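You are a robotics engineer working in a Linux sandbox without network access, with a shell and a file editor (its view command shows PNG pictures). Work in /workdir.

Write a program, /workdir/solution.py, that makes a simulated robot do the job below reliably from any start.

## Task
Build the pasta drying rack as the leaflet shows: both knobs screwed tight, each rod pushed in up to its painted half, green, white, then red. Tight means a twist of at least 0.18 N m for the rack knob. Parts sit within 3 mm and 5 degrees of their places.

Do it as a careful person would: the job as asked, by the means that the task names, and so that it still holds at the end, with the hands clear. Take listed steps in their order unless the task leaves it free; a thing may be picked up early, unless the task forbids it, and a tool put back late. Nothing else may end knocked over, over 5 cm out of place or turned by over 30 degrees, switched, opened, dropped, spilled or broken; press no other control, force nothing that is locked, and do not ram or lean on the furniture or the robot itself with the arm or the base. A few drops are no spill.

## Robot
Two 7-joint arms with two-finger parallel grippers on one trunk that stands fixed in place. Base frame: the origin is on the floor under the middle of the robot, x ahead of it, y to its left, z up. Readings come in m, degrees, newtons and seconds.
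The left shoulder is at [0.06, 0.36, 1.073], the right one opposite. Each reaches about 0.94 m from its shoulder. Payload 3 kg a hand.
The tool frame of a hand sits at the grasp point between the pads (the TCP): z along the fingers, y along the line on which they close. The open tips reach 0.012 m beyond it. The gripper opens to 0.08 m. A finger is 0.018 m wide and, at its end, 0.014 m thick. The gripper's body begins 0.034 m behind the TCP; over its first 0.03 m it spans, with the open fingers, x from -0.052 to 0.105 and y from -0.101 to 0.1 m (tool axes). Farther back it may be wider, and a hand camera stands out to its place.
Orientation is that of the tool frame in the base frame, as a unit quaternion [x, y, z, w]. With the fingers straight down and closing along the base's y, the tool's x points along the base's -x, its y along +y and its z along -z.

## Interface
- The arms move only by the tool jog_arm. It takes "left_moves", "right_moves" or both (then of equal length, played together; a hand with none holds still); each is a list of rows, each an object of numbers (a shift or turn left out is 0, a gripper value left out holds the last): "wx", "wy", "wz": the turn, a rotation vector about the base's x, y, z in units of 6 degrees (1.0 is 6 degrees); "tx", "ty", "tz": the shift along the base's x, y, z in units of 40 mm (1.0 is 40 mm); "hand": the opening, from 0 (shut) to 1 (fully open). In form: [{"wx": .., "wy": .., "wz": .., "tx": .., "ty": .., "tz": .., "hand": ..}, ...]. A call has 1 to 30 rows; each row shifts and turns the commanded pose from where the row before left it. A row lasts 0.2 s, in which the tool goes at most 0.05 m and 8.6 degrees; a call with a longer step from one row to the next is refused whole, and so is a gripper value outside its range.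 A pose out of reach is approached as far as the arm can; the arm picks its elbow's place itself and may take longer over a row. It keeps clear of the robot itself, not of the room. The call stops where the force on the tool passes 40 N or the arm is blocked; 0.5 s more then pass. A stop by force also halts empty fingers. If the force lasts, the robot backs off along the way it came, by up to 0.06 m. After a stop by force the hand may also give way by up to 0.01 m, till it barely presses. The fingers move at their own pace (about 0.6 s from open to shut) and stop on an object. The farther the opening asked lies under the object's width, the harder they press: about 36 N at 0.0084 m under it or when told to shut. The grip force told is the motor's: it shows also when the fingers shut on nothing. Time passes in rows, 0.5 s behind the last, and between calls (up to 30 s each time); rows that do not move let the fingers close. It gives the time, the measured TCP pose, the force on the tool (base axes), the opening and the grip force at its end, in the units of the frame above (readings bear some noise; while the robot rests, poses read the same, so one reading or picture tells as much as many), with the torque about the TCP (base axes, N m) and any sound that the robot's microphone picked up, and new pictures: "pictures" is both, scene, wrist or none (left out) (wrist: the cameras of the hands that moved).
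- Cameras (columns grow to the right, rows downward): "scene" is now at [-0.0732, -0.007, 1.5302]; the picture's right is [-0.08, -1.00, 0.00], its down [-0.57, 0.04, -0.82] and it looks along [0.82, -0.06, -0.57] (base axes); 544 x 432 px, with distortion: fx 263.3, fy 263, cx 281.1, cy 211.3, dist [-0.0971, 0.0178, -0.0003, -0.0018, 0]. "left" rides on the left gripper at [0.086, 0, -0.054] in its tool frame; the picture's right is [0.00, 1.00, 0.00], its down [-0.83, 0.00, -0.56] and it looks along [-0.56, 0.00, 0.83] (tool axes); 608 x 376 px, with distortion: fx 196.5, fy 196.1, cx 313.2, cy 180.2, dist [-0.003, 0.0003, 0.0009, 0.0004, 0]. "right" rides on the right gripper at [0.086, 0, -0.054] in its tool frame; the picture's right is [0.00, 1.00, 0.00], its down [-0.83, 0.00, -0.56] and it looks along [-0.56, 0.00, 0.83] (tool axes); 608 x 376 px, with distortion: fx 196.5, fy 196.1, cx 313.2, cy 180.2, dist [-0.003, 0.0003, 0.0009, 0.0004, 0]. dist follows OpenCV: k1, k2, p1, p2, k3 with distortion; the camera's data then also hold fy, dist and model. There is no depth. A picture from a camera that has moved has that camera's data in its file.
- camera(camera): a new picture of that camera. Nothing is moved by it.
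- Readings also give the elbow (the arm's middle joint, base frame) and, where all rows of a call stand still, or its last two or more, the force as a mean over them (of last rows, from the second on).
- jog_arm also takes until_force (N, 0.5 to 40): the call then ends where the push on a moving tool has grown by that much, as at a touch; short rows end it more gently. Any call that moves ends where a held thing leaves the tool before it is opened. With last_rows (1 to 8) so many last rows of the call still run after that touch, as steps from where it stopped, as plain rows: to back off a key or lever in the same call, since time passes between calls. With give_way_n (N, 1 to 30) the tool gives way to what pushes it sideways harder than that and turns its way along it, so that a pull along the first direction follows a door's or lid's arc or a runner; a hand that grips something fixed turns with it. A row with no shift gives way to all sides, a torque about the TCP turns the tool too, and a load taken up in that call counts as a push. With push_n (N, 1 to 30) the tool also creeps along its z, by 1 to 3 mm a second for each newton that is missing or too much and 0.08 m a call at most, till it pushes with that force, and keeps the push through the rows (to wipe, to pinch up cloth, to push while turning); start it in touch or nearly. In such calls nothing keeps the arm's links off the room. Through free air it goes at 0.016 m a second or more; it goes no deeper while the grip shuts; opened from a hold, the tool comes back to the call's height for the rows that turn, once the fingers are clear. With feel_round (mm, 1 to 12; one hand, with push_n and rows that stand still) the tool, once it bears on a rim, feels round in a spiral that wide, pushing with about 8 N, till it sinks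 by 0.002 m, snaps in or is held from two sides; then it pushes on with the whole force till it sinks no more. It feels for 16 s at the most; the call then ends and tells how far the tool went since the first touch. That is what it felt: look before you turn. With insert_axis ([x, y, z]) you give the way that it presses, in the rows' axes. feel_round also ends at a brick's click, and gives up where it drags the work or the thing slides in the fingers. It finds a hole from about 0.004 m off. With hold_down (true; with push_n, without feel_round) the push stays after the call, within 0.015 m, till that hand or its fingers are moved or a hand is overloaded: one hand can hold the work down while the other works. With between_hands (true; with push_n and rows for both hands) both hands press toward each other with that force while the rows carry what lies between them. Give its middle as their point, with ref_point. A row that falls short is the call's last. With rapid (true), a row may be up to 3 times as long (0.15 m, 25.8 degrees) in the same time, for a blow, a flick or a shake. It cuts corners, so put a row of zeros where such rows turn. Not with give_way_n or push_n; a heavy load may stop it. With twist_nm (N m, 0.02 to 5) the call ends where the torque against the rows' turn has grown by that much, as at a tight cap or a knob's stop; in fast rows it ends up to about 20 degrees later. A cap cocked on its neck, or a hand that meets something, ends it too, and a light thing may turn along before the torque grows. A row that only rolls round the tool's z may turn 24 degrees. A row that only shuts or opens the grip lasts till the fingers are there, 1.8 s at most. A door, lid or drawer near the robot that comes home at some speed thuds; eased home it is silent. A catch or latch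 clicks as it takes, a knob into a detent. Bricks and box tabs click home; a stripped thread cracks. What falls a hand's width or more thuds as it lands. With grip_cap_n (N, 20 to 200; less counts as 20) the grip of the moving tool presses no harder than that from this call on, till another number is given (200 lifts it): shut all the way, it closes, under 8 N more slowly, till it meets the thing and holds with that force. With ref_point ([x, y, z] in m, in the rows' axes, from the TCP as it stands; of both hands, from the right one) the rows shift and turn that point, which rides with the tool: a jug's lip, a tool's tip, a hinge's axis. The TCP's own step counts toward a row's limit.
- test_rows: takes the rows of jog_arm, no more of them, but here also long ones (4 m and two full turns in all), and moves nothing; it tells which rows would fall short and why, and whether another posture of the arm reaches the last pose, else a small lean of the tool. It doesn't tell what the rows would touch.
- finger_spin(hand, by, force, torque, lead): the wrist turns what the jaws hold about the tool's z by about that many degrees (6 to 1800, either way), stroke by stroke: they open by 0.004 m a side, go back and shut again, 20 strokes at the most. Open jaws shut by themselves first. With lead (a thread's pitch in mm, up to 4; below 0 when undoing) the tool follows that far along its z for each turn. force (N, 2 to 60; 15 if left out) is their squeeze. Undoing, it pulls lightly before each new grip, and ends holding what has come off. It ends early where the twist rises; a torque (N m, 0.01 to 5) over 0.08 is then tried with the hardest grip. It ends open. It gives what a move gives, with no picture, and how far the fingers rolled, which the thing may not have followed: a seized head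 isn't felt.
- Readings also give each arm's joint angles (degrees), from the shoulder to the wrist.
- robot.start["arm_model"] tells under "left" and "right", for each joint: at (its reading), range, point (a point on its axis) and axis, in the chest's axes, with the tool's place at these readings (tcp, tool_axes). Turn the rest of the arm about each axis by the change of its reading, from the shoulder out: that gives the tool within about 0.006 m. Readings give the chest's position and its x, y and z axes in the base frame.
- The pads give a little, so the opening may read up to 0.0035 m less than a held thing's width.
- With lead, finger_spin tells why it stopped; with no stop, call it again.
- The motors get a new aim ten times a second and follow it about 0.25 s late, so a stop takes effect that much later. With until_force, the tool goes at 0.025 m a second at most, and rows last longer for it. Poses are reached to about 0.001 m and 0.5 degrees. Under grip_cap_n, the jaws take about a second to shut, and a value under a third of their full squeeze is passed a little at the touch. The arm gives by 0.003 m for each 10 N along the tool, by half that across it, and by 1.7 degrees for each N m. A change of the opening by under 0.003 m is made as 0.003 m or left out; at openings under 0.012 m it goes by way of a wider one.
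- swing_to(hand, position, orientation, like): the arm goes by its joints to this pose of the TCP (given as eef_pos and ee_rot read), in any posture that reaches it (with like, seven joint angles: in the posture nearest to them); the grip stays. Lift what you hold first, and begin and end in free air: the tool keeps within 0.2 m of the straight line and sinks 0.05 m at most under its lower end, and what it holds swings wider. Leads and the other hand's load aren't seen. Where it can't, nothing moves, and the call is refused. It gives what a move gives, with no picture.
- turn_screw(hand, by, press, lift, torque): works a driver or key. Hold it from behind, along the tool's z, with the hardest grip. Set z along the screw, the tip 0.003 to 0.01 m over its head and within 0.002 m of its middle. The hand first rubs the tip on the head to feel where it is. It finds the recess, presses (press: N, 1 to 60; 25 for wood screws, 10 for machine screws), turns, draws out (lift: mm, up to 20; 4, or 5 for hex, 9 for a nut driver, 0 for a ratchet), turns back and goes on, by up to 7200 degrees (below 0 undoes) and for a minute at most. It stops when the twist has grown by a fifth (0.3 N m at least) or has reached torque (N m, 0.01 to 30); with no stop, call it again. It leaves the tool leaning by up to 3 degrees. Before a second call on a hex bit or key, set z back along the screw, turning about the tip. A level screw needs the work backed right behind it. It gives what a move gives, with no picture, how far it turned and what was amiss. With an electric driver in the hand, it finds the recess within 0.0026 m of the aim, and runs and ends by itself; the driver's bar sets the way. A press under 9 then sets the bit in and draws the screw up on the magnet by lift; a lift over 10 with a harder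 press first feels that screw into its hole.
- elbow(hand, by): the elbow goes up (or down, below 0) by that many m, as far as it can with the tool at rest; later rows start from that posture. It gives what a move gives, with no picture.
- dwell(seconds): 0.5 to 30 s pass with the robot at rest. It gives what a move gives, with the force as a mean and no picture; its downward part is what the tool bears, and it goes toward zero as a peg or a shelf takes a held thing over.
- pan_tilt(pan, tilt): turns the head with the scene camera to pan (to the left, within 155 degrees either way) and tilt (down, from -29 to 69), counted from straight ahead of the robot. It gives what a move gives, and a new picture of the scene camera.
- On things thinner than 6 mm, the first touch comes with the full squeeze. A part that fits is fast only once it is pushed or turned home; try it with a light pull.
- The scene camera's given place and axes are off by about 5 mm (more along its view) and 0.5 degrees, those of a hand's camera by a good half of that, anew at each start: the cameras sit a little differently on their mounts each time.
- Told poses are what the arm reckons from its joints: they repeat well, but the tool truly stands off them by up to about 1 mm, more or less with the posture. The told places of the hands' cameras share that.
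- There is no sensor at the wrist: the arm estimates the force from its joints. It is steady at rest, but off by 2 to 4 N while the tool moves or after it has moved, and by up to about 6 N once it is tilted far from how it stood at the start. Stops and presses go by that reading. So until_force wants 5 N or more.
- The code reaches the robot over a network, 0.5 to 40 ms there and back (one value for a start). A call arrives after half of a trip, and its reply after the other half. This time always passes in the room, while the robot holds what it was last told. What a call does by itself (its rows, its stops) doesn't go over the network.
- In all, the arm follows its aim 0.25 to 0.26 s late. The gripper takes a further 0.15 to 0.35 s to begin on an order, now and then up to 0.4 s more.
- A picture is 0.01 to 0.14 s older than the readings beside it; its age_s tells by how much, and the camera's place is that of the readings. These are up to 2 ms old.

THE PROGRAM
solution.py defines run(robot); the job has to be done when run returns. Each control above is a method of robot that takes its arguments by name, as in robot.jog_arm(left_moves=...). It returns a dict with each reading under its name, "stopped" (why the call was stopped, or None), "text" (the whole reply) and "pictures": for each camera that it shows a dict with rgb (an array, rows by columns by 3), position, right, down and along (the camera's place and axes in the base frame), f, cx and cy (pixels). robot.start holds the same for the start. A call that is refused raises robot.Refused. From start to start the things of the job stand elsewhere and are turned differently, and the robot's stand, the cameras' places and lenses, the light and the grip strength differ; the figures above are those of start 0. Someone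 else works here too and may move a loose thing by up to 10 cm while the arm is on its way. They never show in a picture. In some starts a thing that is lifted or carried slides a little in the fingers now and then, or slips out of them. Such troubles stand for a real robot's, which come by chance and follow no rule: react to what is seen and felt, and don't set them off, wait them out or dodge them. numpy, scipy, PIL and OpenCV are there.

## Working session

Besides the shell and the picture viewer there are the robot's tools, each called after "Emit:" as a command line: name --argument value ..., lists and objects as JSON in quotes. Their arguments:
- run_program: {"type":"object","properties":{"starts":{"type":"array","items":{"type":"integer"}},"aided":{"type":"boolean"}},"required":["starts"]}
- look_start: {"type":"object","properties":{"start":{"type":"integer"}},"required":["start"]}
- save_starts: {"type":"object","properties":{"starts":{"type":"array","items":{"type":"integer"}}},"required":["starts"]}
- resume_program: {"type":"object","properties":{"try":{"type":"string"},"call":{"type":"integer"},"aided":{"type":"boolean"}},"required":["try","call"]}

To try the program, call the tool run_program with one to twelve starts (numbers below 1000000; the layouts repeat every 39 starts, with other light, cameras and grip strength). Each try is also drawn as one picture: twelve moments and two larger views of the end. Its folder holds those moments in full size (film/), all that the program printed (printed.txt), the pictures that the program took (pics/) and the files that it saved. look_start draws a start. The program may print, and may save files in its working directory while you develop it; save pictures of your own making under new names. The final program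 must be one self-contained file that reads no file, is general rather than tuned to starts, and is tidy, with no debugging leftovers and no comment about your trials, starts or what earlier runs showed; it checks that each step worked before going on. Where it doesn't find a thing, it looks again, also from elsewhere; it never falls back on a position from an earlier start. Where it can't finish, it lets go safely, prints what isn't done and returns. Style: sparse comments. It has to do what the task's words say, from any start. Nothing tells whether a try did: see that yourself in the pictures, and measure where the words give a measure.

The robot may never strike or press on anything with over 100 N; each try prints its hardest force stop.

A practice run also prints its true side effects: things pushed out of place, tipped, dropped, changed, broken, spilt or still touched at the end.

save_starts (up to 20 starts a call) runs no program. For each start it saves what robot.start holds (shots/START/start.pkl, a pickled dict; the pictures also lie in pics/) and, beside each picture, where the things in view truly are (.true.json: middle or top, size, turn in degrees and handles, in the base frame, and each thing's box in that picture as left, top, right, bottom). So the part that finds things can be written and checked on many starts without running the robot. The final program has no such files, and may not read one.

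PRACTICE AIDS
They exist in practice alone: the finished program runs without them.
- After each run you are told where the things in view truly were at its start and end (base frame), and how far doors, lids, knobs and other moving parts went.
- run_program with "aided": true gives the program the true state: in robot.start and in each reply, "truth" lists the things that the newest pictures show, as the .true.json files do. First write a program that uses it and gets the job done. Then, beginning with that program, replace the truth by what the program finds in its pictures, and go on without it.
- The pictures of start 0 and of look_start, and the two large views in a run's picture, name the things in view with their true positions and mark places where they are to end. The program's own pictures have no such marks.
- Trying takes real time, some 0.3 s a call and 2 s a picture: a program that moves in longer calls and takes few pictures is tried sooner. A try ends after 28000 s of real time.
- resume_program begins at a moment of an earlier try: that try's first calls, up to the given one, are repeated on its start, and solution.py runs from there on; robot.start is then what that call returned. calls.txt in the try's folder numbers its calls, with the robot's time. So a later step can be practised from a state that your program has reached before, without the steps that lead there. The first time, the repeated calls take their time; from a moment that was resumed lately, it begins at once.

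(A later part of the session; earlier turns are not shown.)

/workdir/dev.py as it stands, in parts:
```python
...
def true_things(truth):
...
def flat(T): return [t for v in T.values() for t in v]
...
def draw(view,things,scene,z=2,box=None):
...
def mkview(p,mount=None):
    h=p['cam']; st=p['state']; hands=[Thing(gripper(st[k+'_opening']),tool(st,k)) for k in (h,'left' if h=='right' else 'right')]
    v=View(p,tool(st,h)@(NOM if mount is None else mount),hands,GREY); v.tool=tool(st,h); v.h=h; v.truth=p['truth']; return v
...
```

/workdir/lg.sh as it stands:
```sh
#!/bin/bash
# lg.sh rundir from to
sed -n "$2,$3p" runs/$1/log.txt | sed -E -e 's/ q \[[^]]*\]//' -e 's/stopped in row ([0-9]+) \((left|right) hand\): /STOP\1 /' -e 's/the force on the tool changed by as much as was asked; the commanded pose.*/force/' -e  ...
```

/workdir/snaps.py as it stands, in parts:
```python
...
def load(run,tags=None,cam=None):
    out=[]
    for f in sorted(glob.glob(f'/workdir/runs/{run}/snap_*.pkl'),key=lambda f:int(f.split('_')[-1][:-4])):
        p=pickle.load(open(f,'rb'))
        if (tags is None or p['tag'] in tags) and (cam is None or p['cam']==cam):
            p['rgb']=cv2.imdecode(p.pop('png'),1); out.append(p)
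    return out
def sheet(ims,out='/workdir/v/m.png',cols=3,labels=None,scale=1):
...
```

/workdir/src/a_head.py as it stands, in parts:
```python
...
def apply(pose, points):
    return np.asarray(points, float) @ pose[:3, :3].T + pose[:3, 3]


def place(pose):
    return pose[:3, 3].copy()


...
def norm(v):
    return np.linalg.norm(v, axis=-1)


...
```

```bash
cd /workdir && cat src/e_job.py
```

```text
# ---------------------------------------------------------------- the job

SEEN, FAINT = 0.5, 0.35
ROD_ORDER = [GREEN] * 2 + [WHITE] * 3 + [RED] * 2
NUDGES = [np.array([x, y, 0]) * 0.003 for x, y in ((0, 0), (0, 0), (1, 0), (-1, 0), (0, 1), (0, -1))]
THREAD_PITCH, THREAD_LENGTH, KNOB_GRIP = 0.00125, 0.0075, 0.018
RAIL_HOLD = tool_pose((0, HOLE_PITCH / 2, 0.009), 90, -35)


def carry_along(group, pose):
    change = pose @ inverse(group[0].pose)
    for thing in group:
        thing.pose = change @ thing.pose


class Job:
    def __init__(self, robot):
        self.robot, self.state = robot, robot.start
        self.arms = self.left, self.right = Arm(self, 'left', 1), Arm(self, 'right', -1)
        self.base = Thing(BASE, move(0, 0, TABLE))
        self.boards = [Thing(solids, move(0, 0, TABLE)) for solids in (POST_BOARD, ROD_BOARD, RAIL_BOARD)]
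        self.posts = [Thing(POST, move(*at, TABLE + HOLDER_TOP - TENON)) for at in HOLDERS]
        self.knobs = [Thing(KNOB, move(*at, TABLE + PEDESTAL_TOP)) for at in PEDESTALS]
        self.rail = Thing(RAIL, move(0, 0, TABLE + RAIL_REST))
        self.rods = []
        self.rack = [self.base]
        self.groups = [self.rack, [self.boards[0], *self.posts, *self.knobs], [self.boards[1]], [self.boards[2], self.rail]]
        self.last_overview = None, None

    @property
    def scene(self):
        return [self.base, *self.boards, self.rail, *self.posts, *self.knobs, *self.rods]

    def regroup(self, part, group=None):
        for other in self.groups:
            if part in other:
                other.remove(part)
        if group is not None:
            group.append(part)

    def socket(self, side):
        return self.base.pose @ move(0, side * SOCKET_Y, SOCKET_FLOOR)

    def rail_seat(self):
        return self.base.pose @ move(0, 0, SOCKET_FLOOR + POST_TOP + RAIL_HALF[2])

    def knob_seat(self, side):
        return self.rail_seat() @ move(0, side * SOCKET_Y, RAIL_HALF[2])

    def rod_seat(self, hole):
        return self.rail_seat() @ move(0, (3 - hole) * HOLE_PITCH, 0)

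    # ---- finding things

    def align(self, views, group, spreads, span=16, frame=None, need=SEEN):
        """Fits a group as one piece. Keeps the result only if the pictures bear it out."""
        before = group[0].pose
        if fit(views, group, self.scene, [Freedom(group, spreads, before if frame is None else frame)], span) > need:
            return True
        carry_along(group, before)
        return False

    def track(self, views, group, *fitting, **options):
        """Like align, but averages with what was known if the group has not moved."""
        before = group[0].pose
        seen = self.align(views, group, *fitting, **options)
        if group[0].distance(before) < 0.003:
            carry_along(group, halfway(before, group[0].pose))
        return seen

    def find(self, views, group, around, reach):
        """Searches the table for a group that stands on its first member."""
        lead = group[0]
        before = lead.pose
        in_the_way = [self.base] if lead.solids is RAIL_BOARD else []
        for _, pose in search(views, lead.solids, move(0, 0, TABLE), around, reach, range(-30, 31, 3), in_the_way)[:3]:
            carry_along(group, pose)
            if self.align(views, group, (8, 12, 0, 0, 0, 1.5), 20, need=FAINT if lead.solids is ROD_BOARD else SEEN):
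                return True
        carry_along(group, before)
        return False

    def survey(self):
        """Finds the kit, and from several sides of it how the hand cameras sit on their mounts."""
        left, right = self.arms
        right.go(tool_pose((0.56, -0.25, 1.1), 10), opening=0.08)
        left.go(tool_pose((0.6, 0.2, 1.1)), opening=0.08)
        shots = {arm: [arm.look()] for arm in self.arms}
        for views in shots.values():
            fit(views, [], [], [Freedom(views, (2.5, 2.5, 5, 0, 0, 0))], 12, pads=True)
        self.keep_mounts(shots)
        missing = self.groups
        for y in (None, 0.35, 0.05):
            if y is not None:
                left.go(tool_pose((0.58, y, 1.16)))
                shots[left].append(left.look())
            missing = [g for g in missing if not self.find(shots[left] + shots[right], g, (0.78, 0.1), 0.5)]
            if not missing:
                break
        else:
            raise Failed('the kit was not found')
        for arm, at, yaw, lean in ((left, (-0.16, 0.12, 0.3), -50, 12), (right, (-0.2, -0.26, 0.27), 50, 15),
                                   (right, (-0.24, -0.36, 0.24), -10, 10), (left, (-0.17, 0.03, 0.26), 45, 10)):
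            arm.go(tool_pose(place(self.base.pose) + at, yaw, lean))
            shots[arm].append(arm.look())
        views = shots[left] + shots[right]
        self.read_rods(shots[right])
        freedoms = ([Freedom(own, (1.5, 1.5, 2, 0.25, 0.25, 0.25)) for own in shots.values()]
                    + [Freedom(group, (3, 3, 0, 0, 0, 0.5), group[0].pose) for group in self.groups]
                    + [Freedom([self.rail], (1, 2, 0, 0, 0, 0.3))]
                    + [Freedom([view], (0.3, 0.3, 0.3, 0.05, 0.05, 0.05)) for view in views])
        if fit(views, [t for t in self.scene if t not in self.knobs], self.scene, freedoms, 8, pads=True) < SEEN:
            raise Failed('the pictures of the kit do not agree')
        for own in freedoms[-len(views):]:
            own.shift(-own.used)
        self.keep_mounts(shots)
        right.park()

    @staticmethod
    def keep_mounts(shots):
        for arm, views in shots.items():
            arm.mount = inverse(views[0].hands[0].pose) @ views[0].pose

    def read_rods(self, views):
        """Tells the rods in the cradles by the colour of their painted halves."""
        group = self.groups[2]
        self.align(views, group[:1], (4, 4, 0, 0, 0, 1), need=FAINT)
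        rods = []
        for y in CRADLES:
            pose = group[0].pose @ move(0, y, ROD_REST)
            paint, rgb = apply(pose, np.outer(np.linspace(-0.1, -0.03, 8), X)), []
            for view in views:
                pixels, inside = view.project(paint)
                inside &= first_hit(view.hands, place(view.pose), paint - place(view.pose))[0] < 0
                rgb.append(view.read(pixels[None])[0][inside])
            colour = max(ROD, key=lambda c: sum(view.likeness(seen, c).sum() for view, seen in zip(views, rgb)))
            rods.append(Thing(ROD[colour], pose))
        if any(sum(rod.solids is ROD[c] for rod in rods) != ROD_ORDER.count(c) for c in ROD):
            raise Failed('the colours of the rods are not clear')
        self.rods = group[1:] = rods

    def overview(self):
        """Looks at the rack and the parts on its left from above."""
        if self.last_overview[0] is not self.state:
            self.right.park()
            self.left.go(tool_pose(place(self.base.pose) + (-0.19, 0.12, 0.32), 0, 24))
            self.last_overview = self.state, [self.left.look()]
            self.see_rack(self.last_overview[1])
        return self.last_overview[1]

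    def see_rack(self, views):
        if not (self.track(views, self.rack, (3, 3, 0, 0, 0, 1)) or self.align(views, self.rack, (12, 12, 0, 0, 0, 4), 28)
                or self.find(views, self.rack, place(self.base.pose), 0.14)):
            raise Failed('the rack is not to be seen')

    def locate(self, views, part):
        """Makes sure of where a part lies before going for it."""
        for group in self.groups:
            if part in group and (self.align(views, group, (4, 4, 0, 0, 0, 1.5))
                                  or self.find(views, group, place(group[0].pose), 0.14)):
                return
        if not self.align(views, [part], (6, 6, 0, 0, 0, 3), 24):
            raise Failed('a part is not to be seen')

    # ---- handling parts

    def pick(self, arm, part, hold, opening, width, spreads, above, need=SEEN):
        """Comes down on a part, looking once more just before, and grips it."""
        for _ in range(3):
            before = part.pose
            arm.go(part.pose @ move(above) @ hold, opening=opening)
            if not self.track([arm.look()], [part], spreads, 24, need=need):
                raise Failed('a part is not where it was')
            if part.distance(before) < 0.005:
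                break
        arm.go(arm.exact(part.pose @ move(above / 2) @ hold), arm.exact(part.pose @ hold), step=0.0125)
        arm.fingers(0)
        if abs(arm.opening - width) > 0.003:
            raise Failed('the grip missed')
        off = inverse(part.pose @ hold) @ arm.pose
        arm.grip = inverse(hold @ move(off[0, 3], 0, off[2, 3]) @ turn(Y, rotation_between(np.eye(4), off)[1]))
        arm.held, arm.origin = part, part.pose
        self.regroup(part)

    def see_grip(self, arm, views):
        """Measures how the part lies in the fingers now."""
        part = arm.held
        if not any(self.track(views, [part], spreads, span, arm.pose, FAINT if part in self.rods else SEEN)
                   for spreads, span in (((4, 0.3, 4, 0.2, 2, 0.2), 20), ((12, 0.5, 12, 0.5, 8, 0.5), 40))):
            raise Failed('the held part cannot be made out')
        arm.grip = inverse(arm.pose) @ part.pose

    def put_down(self, arm, seat, rim, measure):
        """Lowers the held part into its seat, trying about it if it lands on the rim."""
        part = arm.held
        for nudge in NUDGES:
            measure()
            arm.bring(move(nudge + (rim + 0.012) * Z) @ seat(), step=0.02)
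            start = arm.aim
            for force in (6, 9):
                arm.press((seat()[2, 3] - part.pose[2, 3] - 0.005) * Z, force)
                left_over = part.pose[2, 3] - seat()[2, 3]
                if left_over < 0.003:
                    return
                if left_over > rim - 0.006:
                    break
            arm.go(start, step=0.015)
        raise Failed('a part does not go in')

    def confirm(self, views, part, seat, spreads):
        """Checks that a part sits at its place, and from then on counts it to the rack."""
        part.pose = seat
        if not self.align(views, [part], spreads) or part.distance(seat) > 0.004:
            raise Failed('a part does not sit at its place')
        part.pose = seat
        self.regroup(part, self.rack)

    # ---- base, posts and rail

    def draw_base_near(self):
        """Draws the base by its collar toward the robot until the rail can be set on it."""
        arm = self.left
        lacking = lambda: 0.004 - arm.spare(raised(self.rail_seat(), 0.046) @ RAIL_HOLD)
        hold = tool_pose((0, SOCKET_Y, COLLAR_TOP + 0.001), -180, -15)
        if lacking() < 0.003:
            return
        way = [tool_pose(place(self.base.pose) + at, yaw, lean)
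               for at, yaw, lean in (((-0.2, 0.06, 0.32), -60, 0), ((-0.14, 0.06, 0.3), -180, -15))]
        arm.go(*way, opening=0.056)
        for _ in range(3):
            arm.go(self.base.pose @ move(-0.02, -0.02, 0.1) @ hold)
            self.see_rack([arm.look()])
            if lacking() < 0.003:
                break
            arm.go(*(arm.exact(raised(self.base.pose @ hold, z)) for z in (0.03, 0)), step=0.02)
            arm.fingers(0)
            if abs(arm.opening - 0.039) > 0.004:
                raise Failed('the grip missed the collar')
            self.base.pose = move(place(self.base.pose) - 1.05 * lacking() * X)
            arm.go(arm.exact(self.base.pose @ hold), step=0.004, spin=1)
            arm.fingers(0.056)
            arm.slide(0.03 * Z)
        arm.go(*way[::-1])
        if lacking() > 0.004:
            raise Failed('the base stays out of reach')

    def set_post(self, post, side):
        arm = self.left
        seat = lambda: self.socket(side)
        if not arm.held:
            self.locate(self.overview(), post)
            holds = [tool_pose((0, 0, POST_TOP + 0.017), yaw, lean) for yaw, lean in ((-15, 15), (-20, 22), (-30, 29), (-38, 36))]
            hold = arm.choose(holds, [post.pose, raised(post.pose, 0.075), seat(), raised(seat(), 0.045)])
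            arm.go(move(-0.06, 0, 0.08) @ post.pose @ hold, opening=0.04)
            self.pick(arm, post, hold, 0.04, 0.0073, (4, 4, 0, 0, 0, 1), 0.05 * Z)
            arm.slide(0.075 * Z, step=0.015)
            self.see_grip(arm, [arm.look()])
            arm.bring(move(-0.03, -0.07, seat()[2, 3] + 0.075 - post.pose[2, 3]) @ level(post.pose))

        def measure():
            lean = np.degrees(np.arccos(-arm.grip[2, 2]))
            arm.bring(move(-0.004 * max(lean - 15, 0), 0, 0.07) @ seat())
            views = [arm.look()]
            self.see_grip(arm, views)
            self.see_rack(views)
            arm.bring(move(-0.015, 0, 0.055) @ seat())
        self.put_down(arm, seat, TENON, measure)
        arm.release(0.04)
        arm.slide(0.03 * Z - 0.03 * X)
        self.confirm(self.overview(), post, seat(), (1, 1, 8, 0.3, 0.3, 1))

    def set_rail(self):
        arm, eye, rail = self.left, self.right, self.rail
        if not arm.held:
            self.locate(self.overview(), rail)
            arm.go(tool_pose(place(rail.pose) + 0.24 * Z - 0.03 * X, 45), rail.pose @ tool_pose(0.15 * Z, 90), opening=0.048)
            self.pick(arm, rail, RAIL_HOLD, 0.048, 0.026, (3, 4, 0, 0, 0, 1), 0.08 * Z)
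            arm.slide(0.05 * Z, step=0.0125)
            self.see_grip(arm, [arm.look()])
        arm.bring(move(-0.14, 0, 0.065) @ self.rail_seat(), move(-0.03, 0, 0.06) @ self.rail_seat())
        eye.go(self.base.pose @ tool_pose((-0.15, -0.26, 0.32), 45, 40))

        def measure():
            arm.bring(raised(self.rail_seat(), 0.046))
            views = [arm.look(), eye.look()]
            self.see_rack(views)
            self.see_grip(arm, views)
            fit(views, self.rack + [rail], self.scene,
                [Freedom(self.rack, (1, 1, 0, 0, 0, 0.3), self.base.pose), Freedom([rail], (1, 0.3, 1, 0.1, 0.3, 0.1), arm.pose),
                 Freedom(views[1:], (1.5, 1.5, 1.5, 0.15, 0.15, 0.15))], 8)
            arm.grip = inverse(arm.pose) @ rail.pose
        self.put_down(arm, self.rail_seat, 0.034, measure)
        arm.release(0.048)
        arm.go(move(-0.015, 0, 0.03) @ arm.aim, self.rail_seat() @ tool_pose((-0.15, 0.11, 0.1), 45))
        self.confirm(self.overview(), rail, self.rail_seat(), (1, 1, 8, 1.5, 0.3, 0.3))

    # ---- knobs

    def start_knob(self, knob, side):
        """Sets a knob on its stud and gives it the first turn."""
        arm = self.left
        seat = lambda yaw=0: raised(self.knob_seat(side), THREAD_LENGTH) @ turn(Z, yaw)
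        ahead = arm.bearing(place(seat())) - heading(seat())
        if not arm.held:
            self.locate(self.overview(), knob)
            holds = [tool_pose(KNOB_GRIP * Z, 0, lean) for lean in (0, 12, 22, 30, 36, 40)]
            hold = arm.choose(holds, [raised(seat(ahead + yaw), 0.015) for yaw in (-20, 20)])
            knob.pose = move(place(knob.pose)) @ turn(Z, -1.5 * np.degrees(np.arccos(-hold[2, 2])))
            arm.go(move(-0.02, 0.02, 0.18) @ knob.pose @ hold, opening=0.056)
            self.pick(arm, knob, hold, 0.056, 0.031, (4, 4, 0, 0, 0, 0), 0.05 * Z)
            arm.slide(0.04 * Z, step=0.01)
            arm.slide(0.2 * Z)
        arm.bring(move(-0.06, 0, 0.035) @ seat(ahead), raised(seat(ahead), 0.015))
        views = [arm.look()]
        self.see_grip(arm, views)
        self.see_rack(views)
        arm.bring(raised(seat(ahead + 20), 0.008), step=0.01)
        arm.press(-0.013 * Z, 5, 0.002)
        arm.go(*(move(place(knob.pose)) @ turn(Z, -yaw) @ move(-place(knob.pose)) @ arm.aim for yaw in (20, 40)))
        arm.release(0.048)
        knob.pose = seat()
        self.regroup(knob, self.rack)

    def sweep(self, arm, side):
        """The widest swing of a hand about a stud: its size, the lean and the yaw it begins at."""
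        centre = apply(self.knob_seat(side), (KNOB_GRIP + THREAD_LENGTH) * Z)
        sweeps = [(0, 0, 0)]
        for lean in (0, 15, 25, 35, 45):
            yaws = [yaw for yaw in arm.bearing(centre) + arm.side * np.arange(-80 if lean else -170, 81, 2)
                    if arm.spare(tool_pose(centre, yaw, lean)) > 0.007
                    and (lean <= 25 or side * (yaw - heading(self.base.pose)) < 55)]
            if yaws:
                sweeps.append((np.ptp(yaws), lean, max(yaws)))
        return max(sweeps, key=lambda sweep: sweep[0] - sweep[1])

    def knob_gap(self, arm, knob, side):
        """Looks how far a knob stands above the rail."""
        at = place(self.knob_seat(side))
        arm.go(move(at) @ turn(Z, arm.bearing(at)) @ tool_pose((-0.07, 0, 0.075), 0, 25), opening=0.048)
        views = [arm.look()]
        self.regroup(knob)
        self.see_rack(views)
        knob.pose = raised(self.knob_seat(side), THREAD_LENGTH / 2)
        if not self.align(views, [knob], (0.3, 0.3, 4, 0, 0, 0)):
            raise Failed('a knob is not on its stud')
        self.regroup(knob, self.rack)
        return knob.pose[2, 3] - self.knob_seat(side)[2, 3]

    def set_knob(self, knob, side):
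        if knob not in self.rack:
            self.start_knob(knob, side)
        arm = max(self.arms, key=lambda arm: self.sweep(arm, side)[0] + 20 * arm.side)
        (self.right if arm is self.left else self.left).park()
        gap = self.knob_gap(arm, knob, side)
        size, lean, first = self.sweep(arm, side)
        turned = stops = 0

        def at(yaw):
            height = max(gap - THREAD_PITCH * (turned // 360), 0)
            return tool_pose(apply(self.knob_seat(side), (KNOB_GRIP + height) * Z) - arm.sag[:3], yaw, lean)

        def stroke(size, spin, twist):
            """Turns the knob, then opens and swings back. Gives how far it got."""
            arm.fingers(0)
            if abs(arm.opening - 0.031) > 0.003:
                raise Failed('the grip missed the knob')
            start = arm.aim
            about = lambda yaw: move(place(start)) @ turn(Z, -yaw) @ move(-place(start)) @ start
            if not arm.jog(arm.rows([about(size / 2), about(size)], spin=spin), twist_nm=twist):
                size = size / 2 - rotation_between(about(size / 2), arm.pose)[2]
            back = arm.rows([move(place(at(0)) - place(arm.aim)) @ arm.aim, at(first - size / 2), at(first)], spin=20)
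            arm.jog([{'hand': 0.6}] + back, rapid=True)
            return size
        arm.go(at(first - size / 2) @ move(-0.04 * Z), at(first - size / 2), at(first), step=0.02)
        while stops < 2 and turned < 360 * (gap + 0.002) / THREAD_PITCH:
            got = stroke(size, 8.4, 0.3)
            turned += got
            stops = 0 if got == size else stops + 1 if got < 30 else 1
        for _ in range(2):
            stroke(16, 2, 0.45)
        arm.go(at(first - size / 2), at(first - size / 2) @ move(-0.04 * Z))
        if self.knob_gap(arm, knob, side) > 0.0015:
            raise Failed('a knob is not down yet')
        knob.pose = self.knob_seat(side)

    # ---- rods

    def plan_rod(self, rod, hole):
        """The arm, hold and rolls about the rod at the board and at the hole that reach both best."""
        def merit(plan):
            arm, hold, before, after = plan
            spare = arm.spare(level(rod.pose) @ turn(X, before) @ hold, self.rod_seat(hole) @ turn(X, after) @ hold)
            return min(spare, 0.02) - 0.003 * (arm is self.left) + 0.05 * hold[0, 3] - 0.00005 * after + 0.001 * before
        rolls = [(self.right, 0, roll) for roll in (0, 20, 40, 55)] + [(self.left, roll, 0) for roll in (0, -6)]
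        return max(((arm, tool_pose((PAINT_END - back, 0, 0.0035), 0, 20), before, after)
                    for arm, before, after in rolls for back in (0.055, 0.07, 0.088)), key=merit)

    def fetch_rod(self, rod, hole):
        arm, hold, before, after = self.plan_rod(rod, hole)
        (self.right if arm is self.left else self.left).park()
        rod.pose = level(rod.pose) @ turn(X, before)
        x, y, _ = place(self.base.pose)
        grip = rod.pose @ hold
        arm.go(move(x - 0.22 - arm.aim[0, 3], 0, 1.04 - arm.aim[2, 3]) @ arm.aim,
               move(x - 0.22 - grip[0, 3], 0, 0.16) @ grip, opening=0.023)
        if rod not in self.groups[2]:
            self.locate([arm.look()], rod)
        self.pick(arm, rod, hold, 0.023, 0.014, (4, 3, 0, 0, 0, 1), 0.07 * Z, FAINT)
        arm.slide(0.04 * Z, step=0.012)
        self.see_grip(arm, [arm.look()])
        self.roll = after
        arm.bring(move(min(x - 0.19 - rod.pose[0, 3], 0), 0, 0.11) @ rod.pose)
        return arm

    def set_rod(self, hole):
        rod = self.rod_for[hole]
        arm = next((arm for arm in self.arms if arm.held), None) or self.fetch_rod(rod, hole)
        seat = lambda back=0: self.rod_seat(hole) @ move(-back, 0, 0) @ turn(X, self.roll)
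        clear = ROD_HALF + RAIL_HALF[0] + 0.01
        arm.bring(raised(seat(clear + 0.03), 0.045))
        for nudge in NUDGES:
            arm.bring(seat(clear))
            views = [arm.look()]
            self.see_grip(arm, views)
            self.see_rack(views)
            aside = move(self.base.pose[:3, :3] @ np.roll(nudge, 1))
            arm.bring(aside @ seat(clear - 0.004), aside @ seat(clear - 0.023), step=0.005)
            before = self.base.pose
            seen = self.align([arm.look()], self.rack, (5, 2, 0, 0.1, 2, 2), 24)
            pushed = norm(place(self.rod_seat(hole)) - apply(before @ inverse(self.base.pose), place(self.rod_seat(hole))))
            carry_along(self.rack, before)
            if seen and pushed < 0.004:
                break
        else:
            raise Failed('a rod does not go in')
        arm.bring(seat(0.012), step=0.015)
        arm.bring(seat(-0.002), step=0.004)
        arm.release(0.02)
        self.regroup(rod, self.rack)
        arm.go(tool_pose(apply(self.rod_seat(hole), (-0.135, -0.0005 * self.roll, 0.075)), 0, 20, self.roll / 2))
        self.rod_gap([arm.look()], hole)

    def rod_gap(self, views, hole):
        """How far a rod's painted half stands off the rail."""
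        rod = self.rod_for[hole]
        self.regroup(rod)
        self.see_rack(views)
        rod.pose = self.rod_seat(hole)
        if not any(self.align(views, [rod], (spread, 0.3, 0.3, 0, 0.3, 0.3), span, need=FAINT) for spread, span in ((3, 12), (25, 40))):
            raise Failed('a rod is not in its hole')
        self.regroup(rod, self.rack)
        return -(inverse(self.rod_seat(hole)) @ rod.pose)[0, 3]

    # ---- the whole

    def attempt(self, step, *arguments):
        for again in range(4):
            try:
                for arm in self.arms if again else ():
                    arm.withdraw()
                step(*arguments)
                return True
            except Failed as trouble:
                print('Trouble:', trouble)
        return False

    def build(self):
        if not self.attempt(self.survey):
            return
        self.rod_for = sorted(self.rods, key=lambda rod: (ROD_ORDER.index(rod.solids[0].colour), -rod.pose[1, 3]))
        steps = [(self.draw_base_near,), (self.set_post, self.posts[0], -1), (self.set_post, self.posts[1], 1), (self.set_rail,),
                 (self.set_knob, self.knobs[1], -1), (self.set_knob, self.knobs[0], 1)] + [(self.set_rod, hole) for hole in range(7)]
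        for step in steps:
            if not self.attempt(*step):
                print('Not done:', step[0].__name__)
                break
        for arm in self.arms:
            arm.park()
```

```bash
cd /workdir && ls runs | tail -8; grep -n FAILED runs/013_start7/log.txt; grep -n "start_knob\|knob_gap" runs/013_start7/log.txt | head -60 | cut -c1-140
```

```text
011_start7
012_start0
013_start0
013_start13
013_start2
013_start28
013_start3
013_start7
135:FAILED a knob is not on its stud
147:FAILED the left arm fell short
159:FAILED the left arm fell short
171:FAILED the left arm fell short
114:80 t114 l set_knob/start_knob [690.2 398.1 991.5] e [1.5 -0.2 -0.5] [0.1 0.1 0.4] F [2 -2 -0] Tz 0.0 o56.0 q [14 17 -26 114 61 54 -110] 
115:81 t115 l start_knob/pick [710.8 377.7 861.5] e [2.1 -0.6 -0.5] [0.1 0.1 0.4] F [1 -0 -2] Tz 0.05 o56.0 q [12 34 -21 110 75 49 -122] 
116:82 look left start_knob/pick
118:83 t117 l start_knob/pick [710.9 377.0 812.0] e [2.5 -1.5 -0.2] [0.1 0.3 0.1] F [1 -1 0] Tz 0.19 o56.0 q [10 40 -19 107 79 48 -127] 
119:84 t118 l start_knob/pick [710.9 377.3 812.1] e [2.5 -1.2 -0.1] [0.1 0.3 0.1] F [1 -1 0] Tz 0.19 o30.7 q [10 40 -19 107 79 48 -127] 
120:85 t120 l set_knob/start_knob [710.4 377.4 852.5] e [2.0 -1.1 0.3] [0.1 0.3 0.1] F [1 -0 -2] Tz -0.06 o30.7 q [10 35 -20 109 75 48 -123]
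121:86 t121 l set_knob/start_knob [710.7 377.9 1051.9] e [2.3 -0.6 -0.3] [0.1 0.3 0.1] F [3 1 -0] Tz -0.12 o30.7 q [16 15 -27 109 56 56 -102
122:87 t125 l set_knob/start_knob [833.5 -108.2 1028.6] e [1.1 -1.6 -0.2] [-0.2 -0.1 0.2] F [1 -0 -1] Tz 0.2 o30.7 q [45 62 -29 48 35 36 -13
123:88 look left set_knob/start_knob
126:89 t126 l set_knob/start_knob [830.2 -106.3 1021.9] e [1.7 -0.8 0.2] [0.2 0.0 0.3] F [1 -0 -0] Tz 0.21 o30.7 q [52 66 -42 47 29 37 16] 
127:90 t128 l set_knob/start_knob [830.4 -106.4 1013.9] e [1.9 -0.9 5.2] [0.0 0.0 0.3] F [-0 -1 1] Tz 0.29 o30.7 q [52 66 -42 48 29 37 16] s
128:91 t130 l set_knob/start_knob [832.0 -103.6 1014.1] e [1.5 -1.4 0.2] [0.1 0.2 0.1] F [1 2 -2] Tz 0.13 o30.7 q [35 61 -13 46 38 39 -41] 
129:92 t132 l set_knob/start_knob [815.8 -82.6 1044.5] e [1.5 -1.0 0.3] [0.2 0.2 0.2] F [1 -2 1] Tz 0.04 o47.7 q [36 50 -12 60 39 37 -45] 
131:94 t138 r set_knob/knob_gap [766.7 -127.3 1061.2] e [-0.0 1.2 -1.8] [0.2 0.1 0.2] F [2 0 1] Tz 0.05 o48.0 q [12 24 7 96 -4 36 2] 
132:95 look right set_knob/knob_gap
142:102 t150 l start_knob/overview [641.3 153.3 1079.5] e [1.4 0.3 -0.5] [0.1 0.1 0.1] F [1 -1 2] Tz 0.27 o55.7 q [36 2 -16 122 -14 34 31] 
143:103 look left start_knob/overview
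146:104 t154 l set_knob/start_knob [811.1 -78.5 1186.0] e [-4.5 6.7 -3.7] [0.5 0.4 1.8] F [0 -3 -0] Tz 0.13 o55.7 q [24 55 8 30 14 61 -34] l
154:111 t166 l start_knob/overview [640.0 148.3 1079.4] e [-0.0 -4.8 -0.6] [-0.1 0.2 -0.0] F [0 -1 1] Tz 0.09 o63.7 q [2 2 19 122 -16 34 32]
155:112 look left start_knob/overview
158:113 t169 l set_knob/start_knob [809.8 -80.4 1186.4] e [-4.6 3.4 -3.3] [0.2 0.4 1.4] F [1 -0 0] Tz 0.16 o55.7 q [19 61 32 22 -9 64 -30] l
166:120 t181 l start_knob/overview [639.1 151.8 1080.4] e [-1.0 -1.3 0.4] [0.0 0.3 0.0] F [0 -1 -2] Tz 0.2 o63.7 q [-20 2 41 122 -17 35 33] 
167:121 look left start_knob/overview
170:122 t184 l set_knob/start_knob [810.1 -79.5 1186.9] e [-4.3 4.4 -2.8] [0.2 0.4 1.1] F [0 -3 1] Tz 0.11 o55.7 q [15 62 47 26 -23 64 -28] 
```

```bash
cd /workdir && cat snaps.py dev.py; grep -n FAILED runs/013_start13/log.txt; grep -n FAILED runs/013_start28/log.txt
```

```text
import pickle,glob,cv2,numpy as np,sys
def load(run,tags=None,cam=None):
    out=[]
    for f in sorted(glob.glob(f'/workdir/runs/{run}/snap_*.pkl'),key=lambda f:int(f.split('_')[-1][:-4])):
        p=pickle.load(open(f,'rb'))
        if (tags is None or p['tag'] in tags) and (cam is None or p['cam']==cam):
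            p['rgb']=cv2.imdecode(p.pop('png'),1); out.append(p)
    return out
def sheet(ims,out='/workdir/v/m.png',cols=3,labels=None,scale=1):
    H=max(i.shape[0] for i in ims);W=max(i.shape[1] for i in ims);R=(len(ims)+cols-1)//cols
    S=np.zeros((R*H,cols*W,3),np.uint8)
    for k,i in enumerate(ims):
        i=np.ascontiguousarray(i).copy()
        if labels: cv2.putText(i,str(labels[k]),(4,14),0,0.5,(255,255,0),1)
        S[k//cols*H:k//cols*H+i.shape[0],k%cols*W:k%cols*W+i.shape[1]]=i
    if scale!=1: S=cv2.resize(S,None,fx=scale,fy=scale,interpolation=cv2.INTER_AREA if scale<1 else cv2.INTER_CUBIC)
    cv2.imwrite(out,S[...,::-1])
if __name__=='__main__':
    P=load(sys.argv[1],sys.argv[2].split(','))[:int(sys.argv[3]) if len(sys.argv)>3 else 9]
    sheet([p['rgb'] for p in P],labels=[f"{p['n']} {p['cam']} {p['tag']}" for p in P])
import glob,pickle,json,sys,time
src=''.join(open(f).read() for f in sorted(glob.glob('/workdir/src/[a-z]_*.py')))
exec(compile(src,'solution','exec'))
np.set_printoptions(precision=2, suppress=True, linewidth=200)
from snaps import load,sheet
def true_things(truth):
    out={}
    for t in truth:
        n=t['name']; c=np.array(t['centre']); R=turn(Z,t['yaw']+90); s=None
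        if n=='pasta rack base': s,dz=BASE,None
        elif n=='post board': s,dz=POST_BOARD,None
        elif n=='rail board': s,dz=RAIL_BOARD,None
        elif n=='rod board': s,dz=ROD_BOARD,None
        elif n=='rack post': s,dz=POST,-0.1145
        elif n=='rack rail': s,dz=RAIL,0
        elif n=='rack knob': s,dz=KNOB,-0.0135
        elif 'drying rod' in n: s,dz=ROD[dict(green=GREEN,white=WHITE,red=RED)[n.split()[0]]],0; R=R@turn(Y,90-t['tilt'])
        if s is None: continue
        if dz is None: c[2]=TABLE
        else: c[2]+=dz
        th=Thing(s,move(c)@R); th.name=n; th.true=th.pose.copy(); out.setdefault(n.replace('pasta ','').replace('rack ','').replace(' drying rod',''),[]).append(th)
    return out
def flat(T): return [t for v in T.values() for t in v]
def shot(i,cam):
    d=pickle.load(open(f'/workdir/shots/{i}/start.pkl','rb')); p=dict(d['pictures'][cam]); p['cam']=cam; p['state']=d
    p['truth']=json.load(open(f'/workdir/shots/{i}/pics/000_{cam}.true.json'))['things']; return p
GREY=np.array([140,143,150],np.float32)
def draw(view,things,scene,z=2,box=None):
    im=cv2.resize(np.clip(view.image,0,255).astype(np.uint8),None,fx=z,fy=z,interpolation=cv2.INTER_CUBIC)
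    for t in things:
        e=Edges(view,t,scene,3)
        if not len(e.points): continue
        best=e.score[:,3:10].max(1)
        for p,b,c in zip(e.pixels,best,e.clear):
            cv2.circle(im,tuple(np.rint(((p+.5)*z-.5)*16).astype(int)),14,((0,255,0) if b>0.2 else (255,0,0)) if c else ((0,200,255) if b>0.2 else (255,0,255)),-1,cv2.LINE_AA,4)
    return im if box is None else im[box[1]*z:box[3]*z,box[0]*z:box[2]*z]
def tool(st,h):
    P=move(st[h+'_eef_pos']); P[:3,:3]=Rotation.from_quat(st[h+'_ee_rot']).as_matrix(); return P
def delta(a,b):
    d=inverse(a)@b; return np.r_[d[:3,3]*1000,Rotation.from_matrix(d[:3,:3]).as_rotvec(degrees=True)]
NOM=np.eye(4); NOM[:3]=[[0,-0.8267,-0.5626,0.086],[1,0,0,0],[0,-0.5626,0.8267,-0.054]]
def mkview(p,mount=None):
    h=p['cam']; st=p['state']; hands=[Thing(gripper(st[k+'_opening']),tool(st,k)) for k in (h,'left' if h=='right' else 'right')]
    v=View(p,tool(st,h)@(NOM if mount is None else mount),hands,GREY); v.tool=tool(st,h); v.h=h; v.truth=p['truth']; return v
def mount_of(v): return inverse(v.tool)@v.pose
318:FAILED a rod is not in its hole
328:FAILED a part is not to be seen
338:FAILED a part is not to be seen
348:FAILED a part is not to be seen
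97:FAILED a part does not go in
151:FAILED a part does not go in
205:FAILED a part does not go in
259:FAILED a part does not go in
```

```bash
cd /workdir && ./lg.sh 013_start7 110 146 190; python3 -c "
from snaps import *
P={p['n']:p for p in load('013_start7')}
ns=[82,88,95,103]
sheet([P[n]['rgb'] for n in ns],cols=2,labels=ns)
for n in ns:
    print(n,[(t['name'],t['centre'],t['tilt']) for t in P[n]['truth'] if 'knob' in t['name'] or t['name'] in('rack rail',) or 'base' in t['name']])
"
```

```text
79 look left set_rail/overview
      fit 0.1s 0.97 base d1.8 err[-1.7 0.6] 0.2
      fit 0.0s 0.98 rail d1.1 err[-1.3 -0.4 0.4] 0.1
      fit 0.1s 0.98 pboard d0.8 err[-1.3 0.4] 0.0
80 t114 l set_knob/start_knob [690.2 398.1 991.5] e [1.5 -0.2 -0.5] [0.1 0.1 0.4] F [2 -2 -0] Tz 0.0 o56.0 
81 t115 l start_knob/pick [710.8 377.7 861.5] e [2.1 -0.6 -0.5] [0.1 0.1 0.4] F [1 -0 -2] Tz 0.05 o56.0 
82 look left start_knob/pick
      fit 0.0s 0.75 knob d1.6 err[0.3 -0.1 0.5]
83 t117 l start_knob/pick [710.9 377.0 812.0] e [2.5 -1.5 -0.2] [0.1 0.3 0.1] F [1 -1 0] Tz 0.19 o56.0 
84 t118 l start_knob/pick [710.9 377.3 812.1] e [2.5 -1.2 -0.1] [0.1 0.3 0.1] F [1 -1 0] Tz 0.19 o30.7 
85 t120 l set_knob/start_knob [710.4 377.4 852.5] e [2.0 -1.1 0.3] [0.1 0.3 0.1] F [1 -0 -2] Tz -0.06 o30.7 
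86 t121 l set_knob/start_knob [710.7 377.9 1051.9] e [2.3 -0.6 -0.3] [0.1 0.3 0.1] F [3 1 -0] Tz -0.12 o30.7 
87 t125 l set_knob/start_knob [833.5 -108.2 1028.6] e [1.1 -1.6 -0.2] [-0.2 -0.1 0.2] F [1 -0 -1] Tz 0.2 o30.7 
88 look left set_knob/start_knob
      fit 0.0s 0.63 knob d5.2 err[3.8 -1.7 0.0]
      fit 0.1s 0.93 base d3.4 err[0.7 0.3] -0.4; rail d3.2 err[0.7 0.3 -0.0] -0.4
89 t126 l set_knob/start_knob [830.2 -106.3 1021.9] e [1.7 -0.8 0.2] [0.2 0.0 0.3] F [1 -0 -0] Tz 0.21 o30.7 
90 t128 l set_knob/start_knob [830.4 -106.4 1013.9] e [1.9 -0.9 5.2] [0.0 0.0 0.3] F [-0 -1 1] Tz 0.29 o30.7 STOP7 force
91 t130 l set_knob/start_knob [832.0 -103.6 1014.1] e [1.5 -1.4 0.2] [0.1 0.2 0.1] F [1 2 -2] Tz 0.13 o30.7 
92 t132 l set_knob/start_knob [815.8 -82.6 1044.5] e [1.5 -1.0 0.3] [0.2 0.2 0.2] F [1 -2 1] Tz 0.04 o47.7 
93 t136 l set_knob [480.8 498.3 1099.6] e [0.8 -1.7 -0.4] [-0.3 0.0 0.1] F [1 -1 0] Tz 0.15 o47.7 
94 t138 r set_knob/knob_gap [766.7 -127.3 1061.2] e [-0.0 1.2 -1.8] [0.2 0.1 0.2] F [2 0 1] Tz 0.05 o48.0 
95 look right set_knob/knob_gap
      fit 0.2s 0.96 base d3.8 err[-1.1 0.0] 0.2; rail d3.5 err[-1.1 1.0 -0.0] 0.2
      fit 0.0s 0.26 knob d2.0 err[3.9 -8.0 1.2] tilt24
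FAILED a knob is not on its stud
96 t140 l  [481.5 498.5 1099.7] e [1.5 -1.5 -0.3] [-0.1 0.1 0.1] F [1 -1 1] Tz 0.17 o55.7 
97 t141 l  [481.1 498.4 1139.9] e [1.1 -1.6 -0.1] [-0.1 0.1 0.1] F [0 -0 -0] Tz 0.14 o55.7 
98 t142 l  [480.5 498.2 1099.9] e [0.5 -1.8 -0.1] [-0.1 0.2 0.1] F [0 -2 -0] Tz 0.16 o55.7 
99 t144 r  [767.5 -128.3 1061.1] e [0.8 0.2 -1.9] [0.2 -0.0 0.2] F [2 -1 1] Tz 0.09 o56.0 
100 t145 r  [751.0 -133.6 1097.6] e [0.4 0.1 -1.7] [0.2 -0.0 0.2] F [2 0 -0] Tz 0.03 o56.0 
101 t148 r  [479.7 -498.7 1098.6] e [-0.3 1.3 -1.4] [0.3 -0.7 0.2] F [1 0 0] Tz -0.03 o56.0 
102 t150 l start_knob/overview [641.3 153.3 1079.5] e [1.4 0.3 -0.5] [0.1 0.1 0.1] F [1 -1 2] Tz 0.27 o55.7 
103 look left start_knob/overview
      fit 0.2s 0.98 base d1.0 err[-0.8 0.2] 0.1; rail d0.9 err[-0.8 1.2 -0.0] 0.1
      fit 0.0s 0.87 knob d3.3 err[6.6 -6.2 -0.8] tilt24
104 t154 l set_knob/start_knob [811.1 -78.5 1186.0] e [-4.5 6.7 -3.7] [0.5 0.4 1.8] F [0 -3 -0] Tz 0.13 o55.7 OOR
82 [('rack rail', [0.831, 0.033, 0.973], 0), ('rack knob', [0.71, 0.378, 0.807], 0), ('rack knob', [0.71, 0.298, 0.807], 0), ('pasta rack base', [0.831, 0.033, 0.779], 0)]
88 [('rack rail', [0.831, 0.033, 0.973], 0), ('rack knob', [0.833, -0.108, 1.024], 0), ('rack knob', [0.71, 0.298, 0.807], 0), ('pasta rack base', [0.831, 0.033, 0.779], 0)]
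95 [('rack rail', [0.831, 0.032, 0.973], 0), ('rack knob', [0.829, -0.099, 1.006], 24), ('rack knob', [0.71, 0.298, 0.807], 0), ('pasta rack base', [0.831, 0.033, 0.779], 0)]
103 [('rack rail', [0.831, 0.032, 0.973], 0), ('rack knob', [0.829, -0.099, 1.006], 24), ('rack knob', [0.71, 0.298, 0.807], 0), ('pasta rack base', [0.831, 0.033, 0.779], 0)]
```

View /workdir/v/m.png

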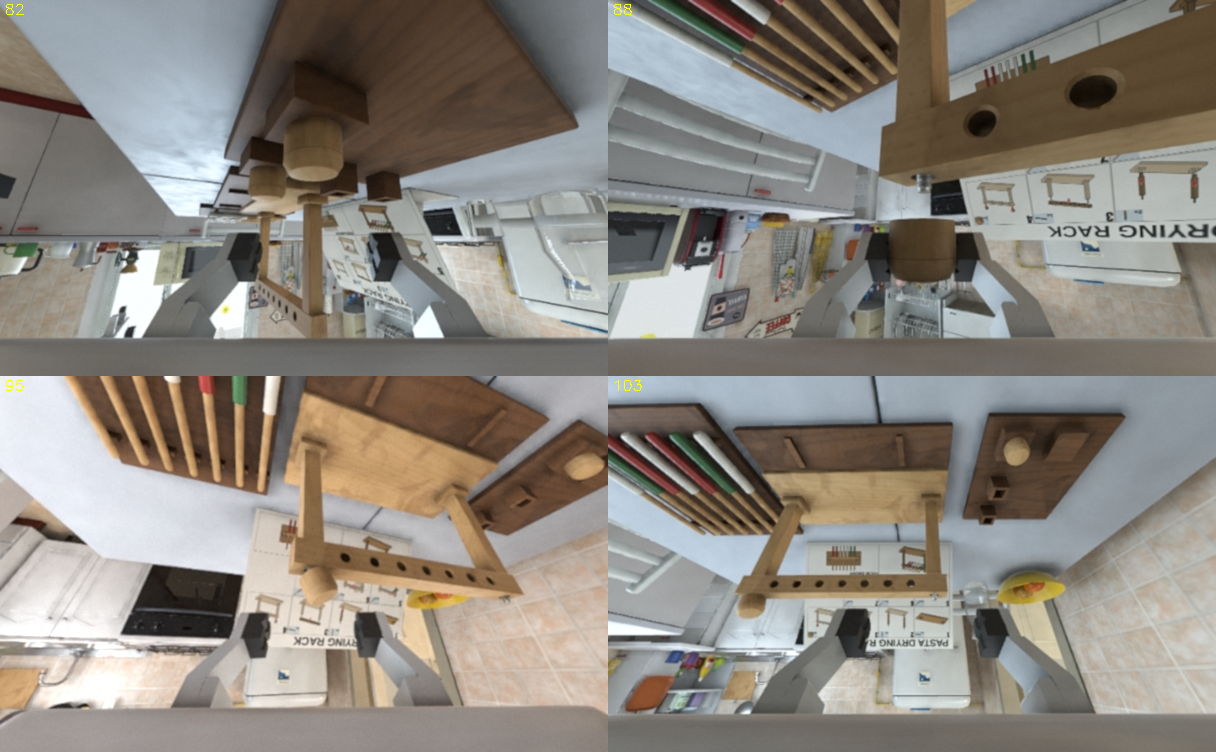

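```bash
cd /workdir && cat > d1.py <<'E'
from dev import *
ims=[];lab=[]
for run in ('013_start7','013_start2','013_start3','013_start13'):
  for p in load(run,['set_knob/start_knob']):
    v=mkview(p,p['mount']); T=true_things(p['truth'])
    k=min(T['knob'],key=lambda t:norm(place(t.pose)-place(v.tool)))
    est=min([s for s in p['scene'] if s[0]=='knob'],key=lambda s:norm(s[1][:3,3]-place(v.tool)))[1]
    k.pose=est
    im=draw(v,[k]+T['rail'],flat(T),z=4,box=(260,160,370,300)); ims.append(im); lab.append(f"{run} {p['n']} {(apply(est,0.0135*Z)-apply(k.true,0.0135*Z))*1000}")
    print(lab[-1], place(p['mount'])*1000)
sheet(ims,cols=4,labels=lab,scale=0.8)
E
python3 d1.py; for r in 2 3 13; do grep -A2 "look left set_knob/start_knob" runs/013_start$r/log.txt | cut -c1-110; done
```

```text
013_start7 88 [-0.67  0.49 -0.01] [ 84.02  -0.45 -57.12]
013_start2 77 [-0.33 -0.02 -0.2 ] [ 89.63  -4.68 -53.82]
013_start2 158 [-0.48  0.2   0.  ] [ 89.63  -4.68 -53.82]
013_start3 78 [-0.34  1.77  0.  ] [ 89.17   0.04 -53.74]
013_start3 180 [-1.22  1.07 -0.7 ] [ 89.17   0.04 -53.74]
013_start13 83 [-0.43  0.01 -0.2 ] [ 86.02   0.93 -54.78]
013_start13 167 [-0.8  0.   0.2] [ 86.02   0.93 -54.78]
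77 look left set_knob/start_knob
      fit 0.0s 0.97 knob d2.9 err[2.0 -0.8 -0.8]
      fit 0.1s 0.92 base d0.7 err[-0.1 -0.3] 0.1; rail d0.7 err[-0.1 -0.3 -0.0] 0.1
--
158 look left set_knob/start_knob
      fit 0.0s 0.97 knob d2.9 err[1.2 0.3 -1.0]
      fit 0.2s 0.97 base d1.8 err[0.9 1.1] 0.4; rail d1.6 err[-0.1 0.1 -0.0] 0.4
78 look left set_knob/start_knob
      fit 0.0s 0.92 knob d1.4 err[0.8 1.2 0.1]
      fit 0.1s 0.95 base d1.1 err[-0.7 1.2] -0.2; rail d1.0 err[-0.7 1.2 -0.0] -0.2
--
180 look left set_knob/start_knob
      fit 0.0s 1.00 knob d2.8 err[0.2 0.9 -1.3]
      fit 0.2s 0.90 base d2.4 err[0.4 0.3] -0.2; rail d2.3 err[0.4 0.3 -0.0] -0.2
83 look left set_knob/start_knob
      fit 0.0s 0.95 knob d2.0 err[1.2 -0.8 -0.5]
      fit 0.1s 0.96 base d0.3 err[-0.1 0.2] 0.3; rail d0.3 err[-0.1 0.2 -0.0] 0.3
--
167 look left set_knob/start_knob
      fit 0.0s 1.00 knob d2.3 err[0.7 -0.3 -0.3]
      fit 0.2s 0.92 base d2.1 err[0.3 0.6] 0.4; rail d2.0 err[0.3 -0.4 -0.0] 0.4
```

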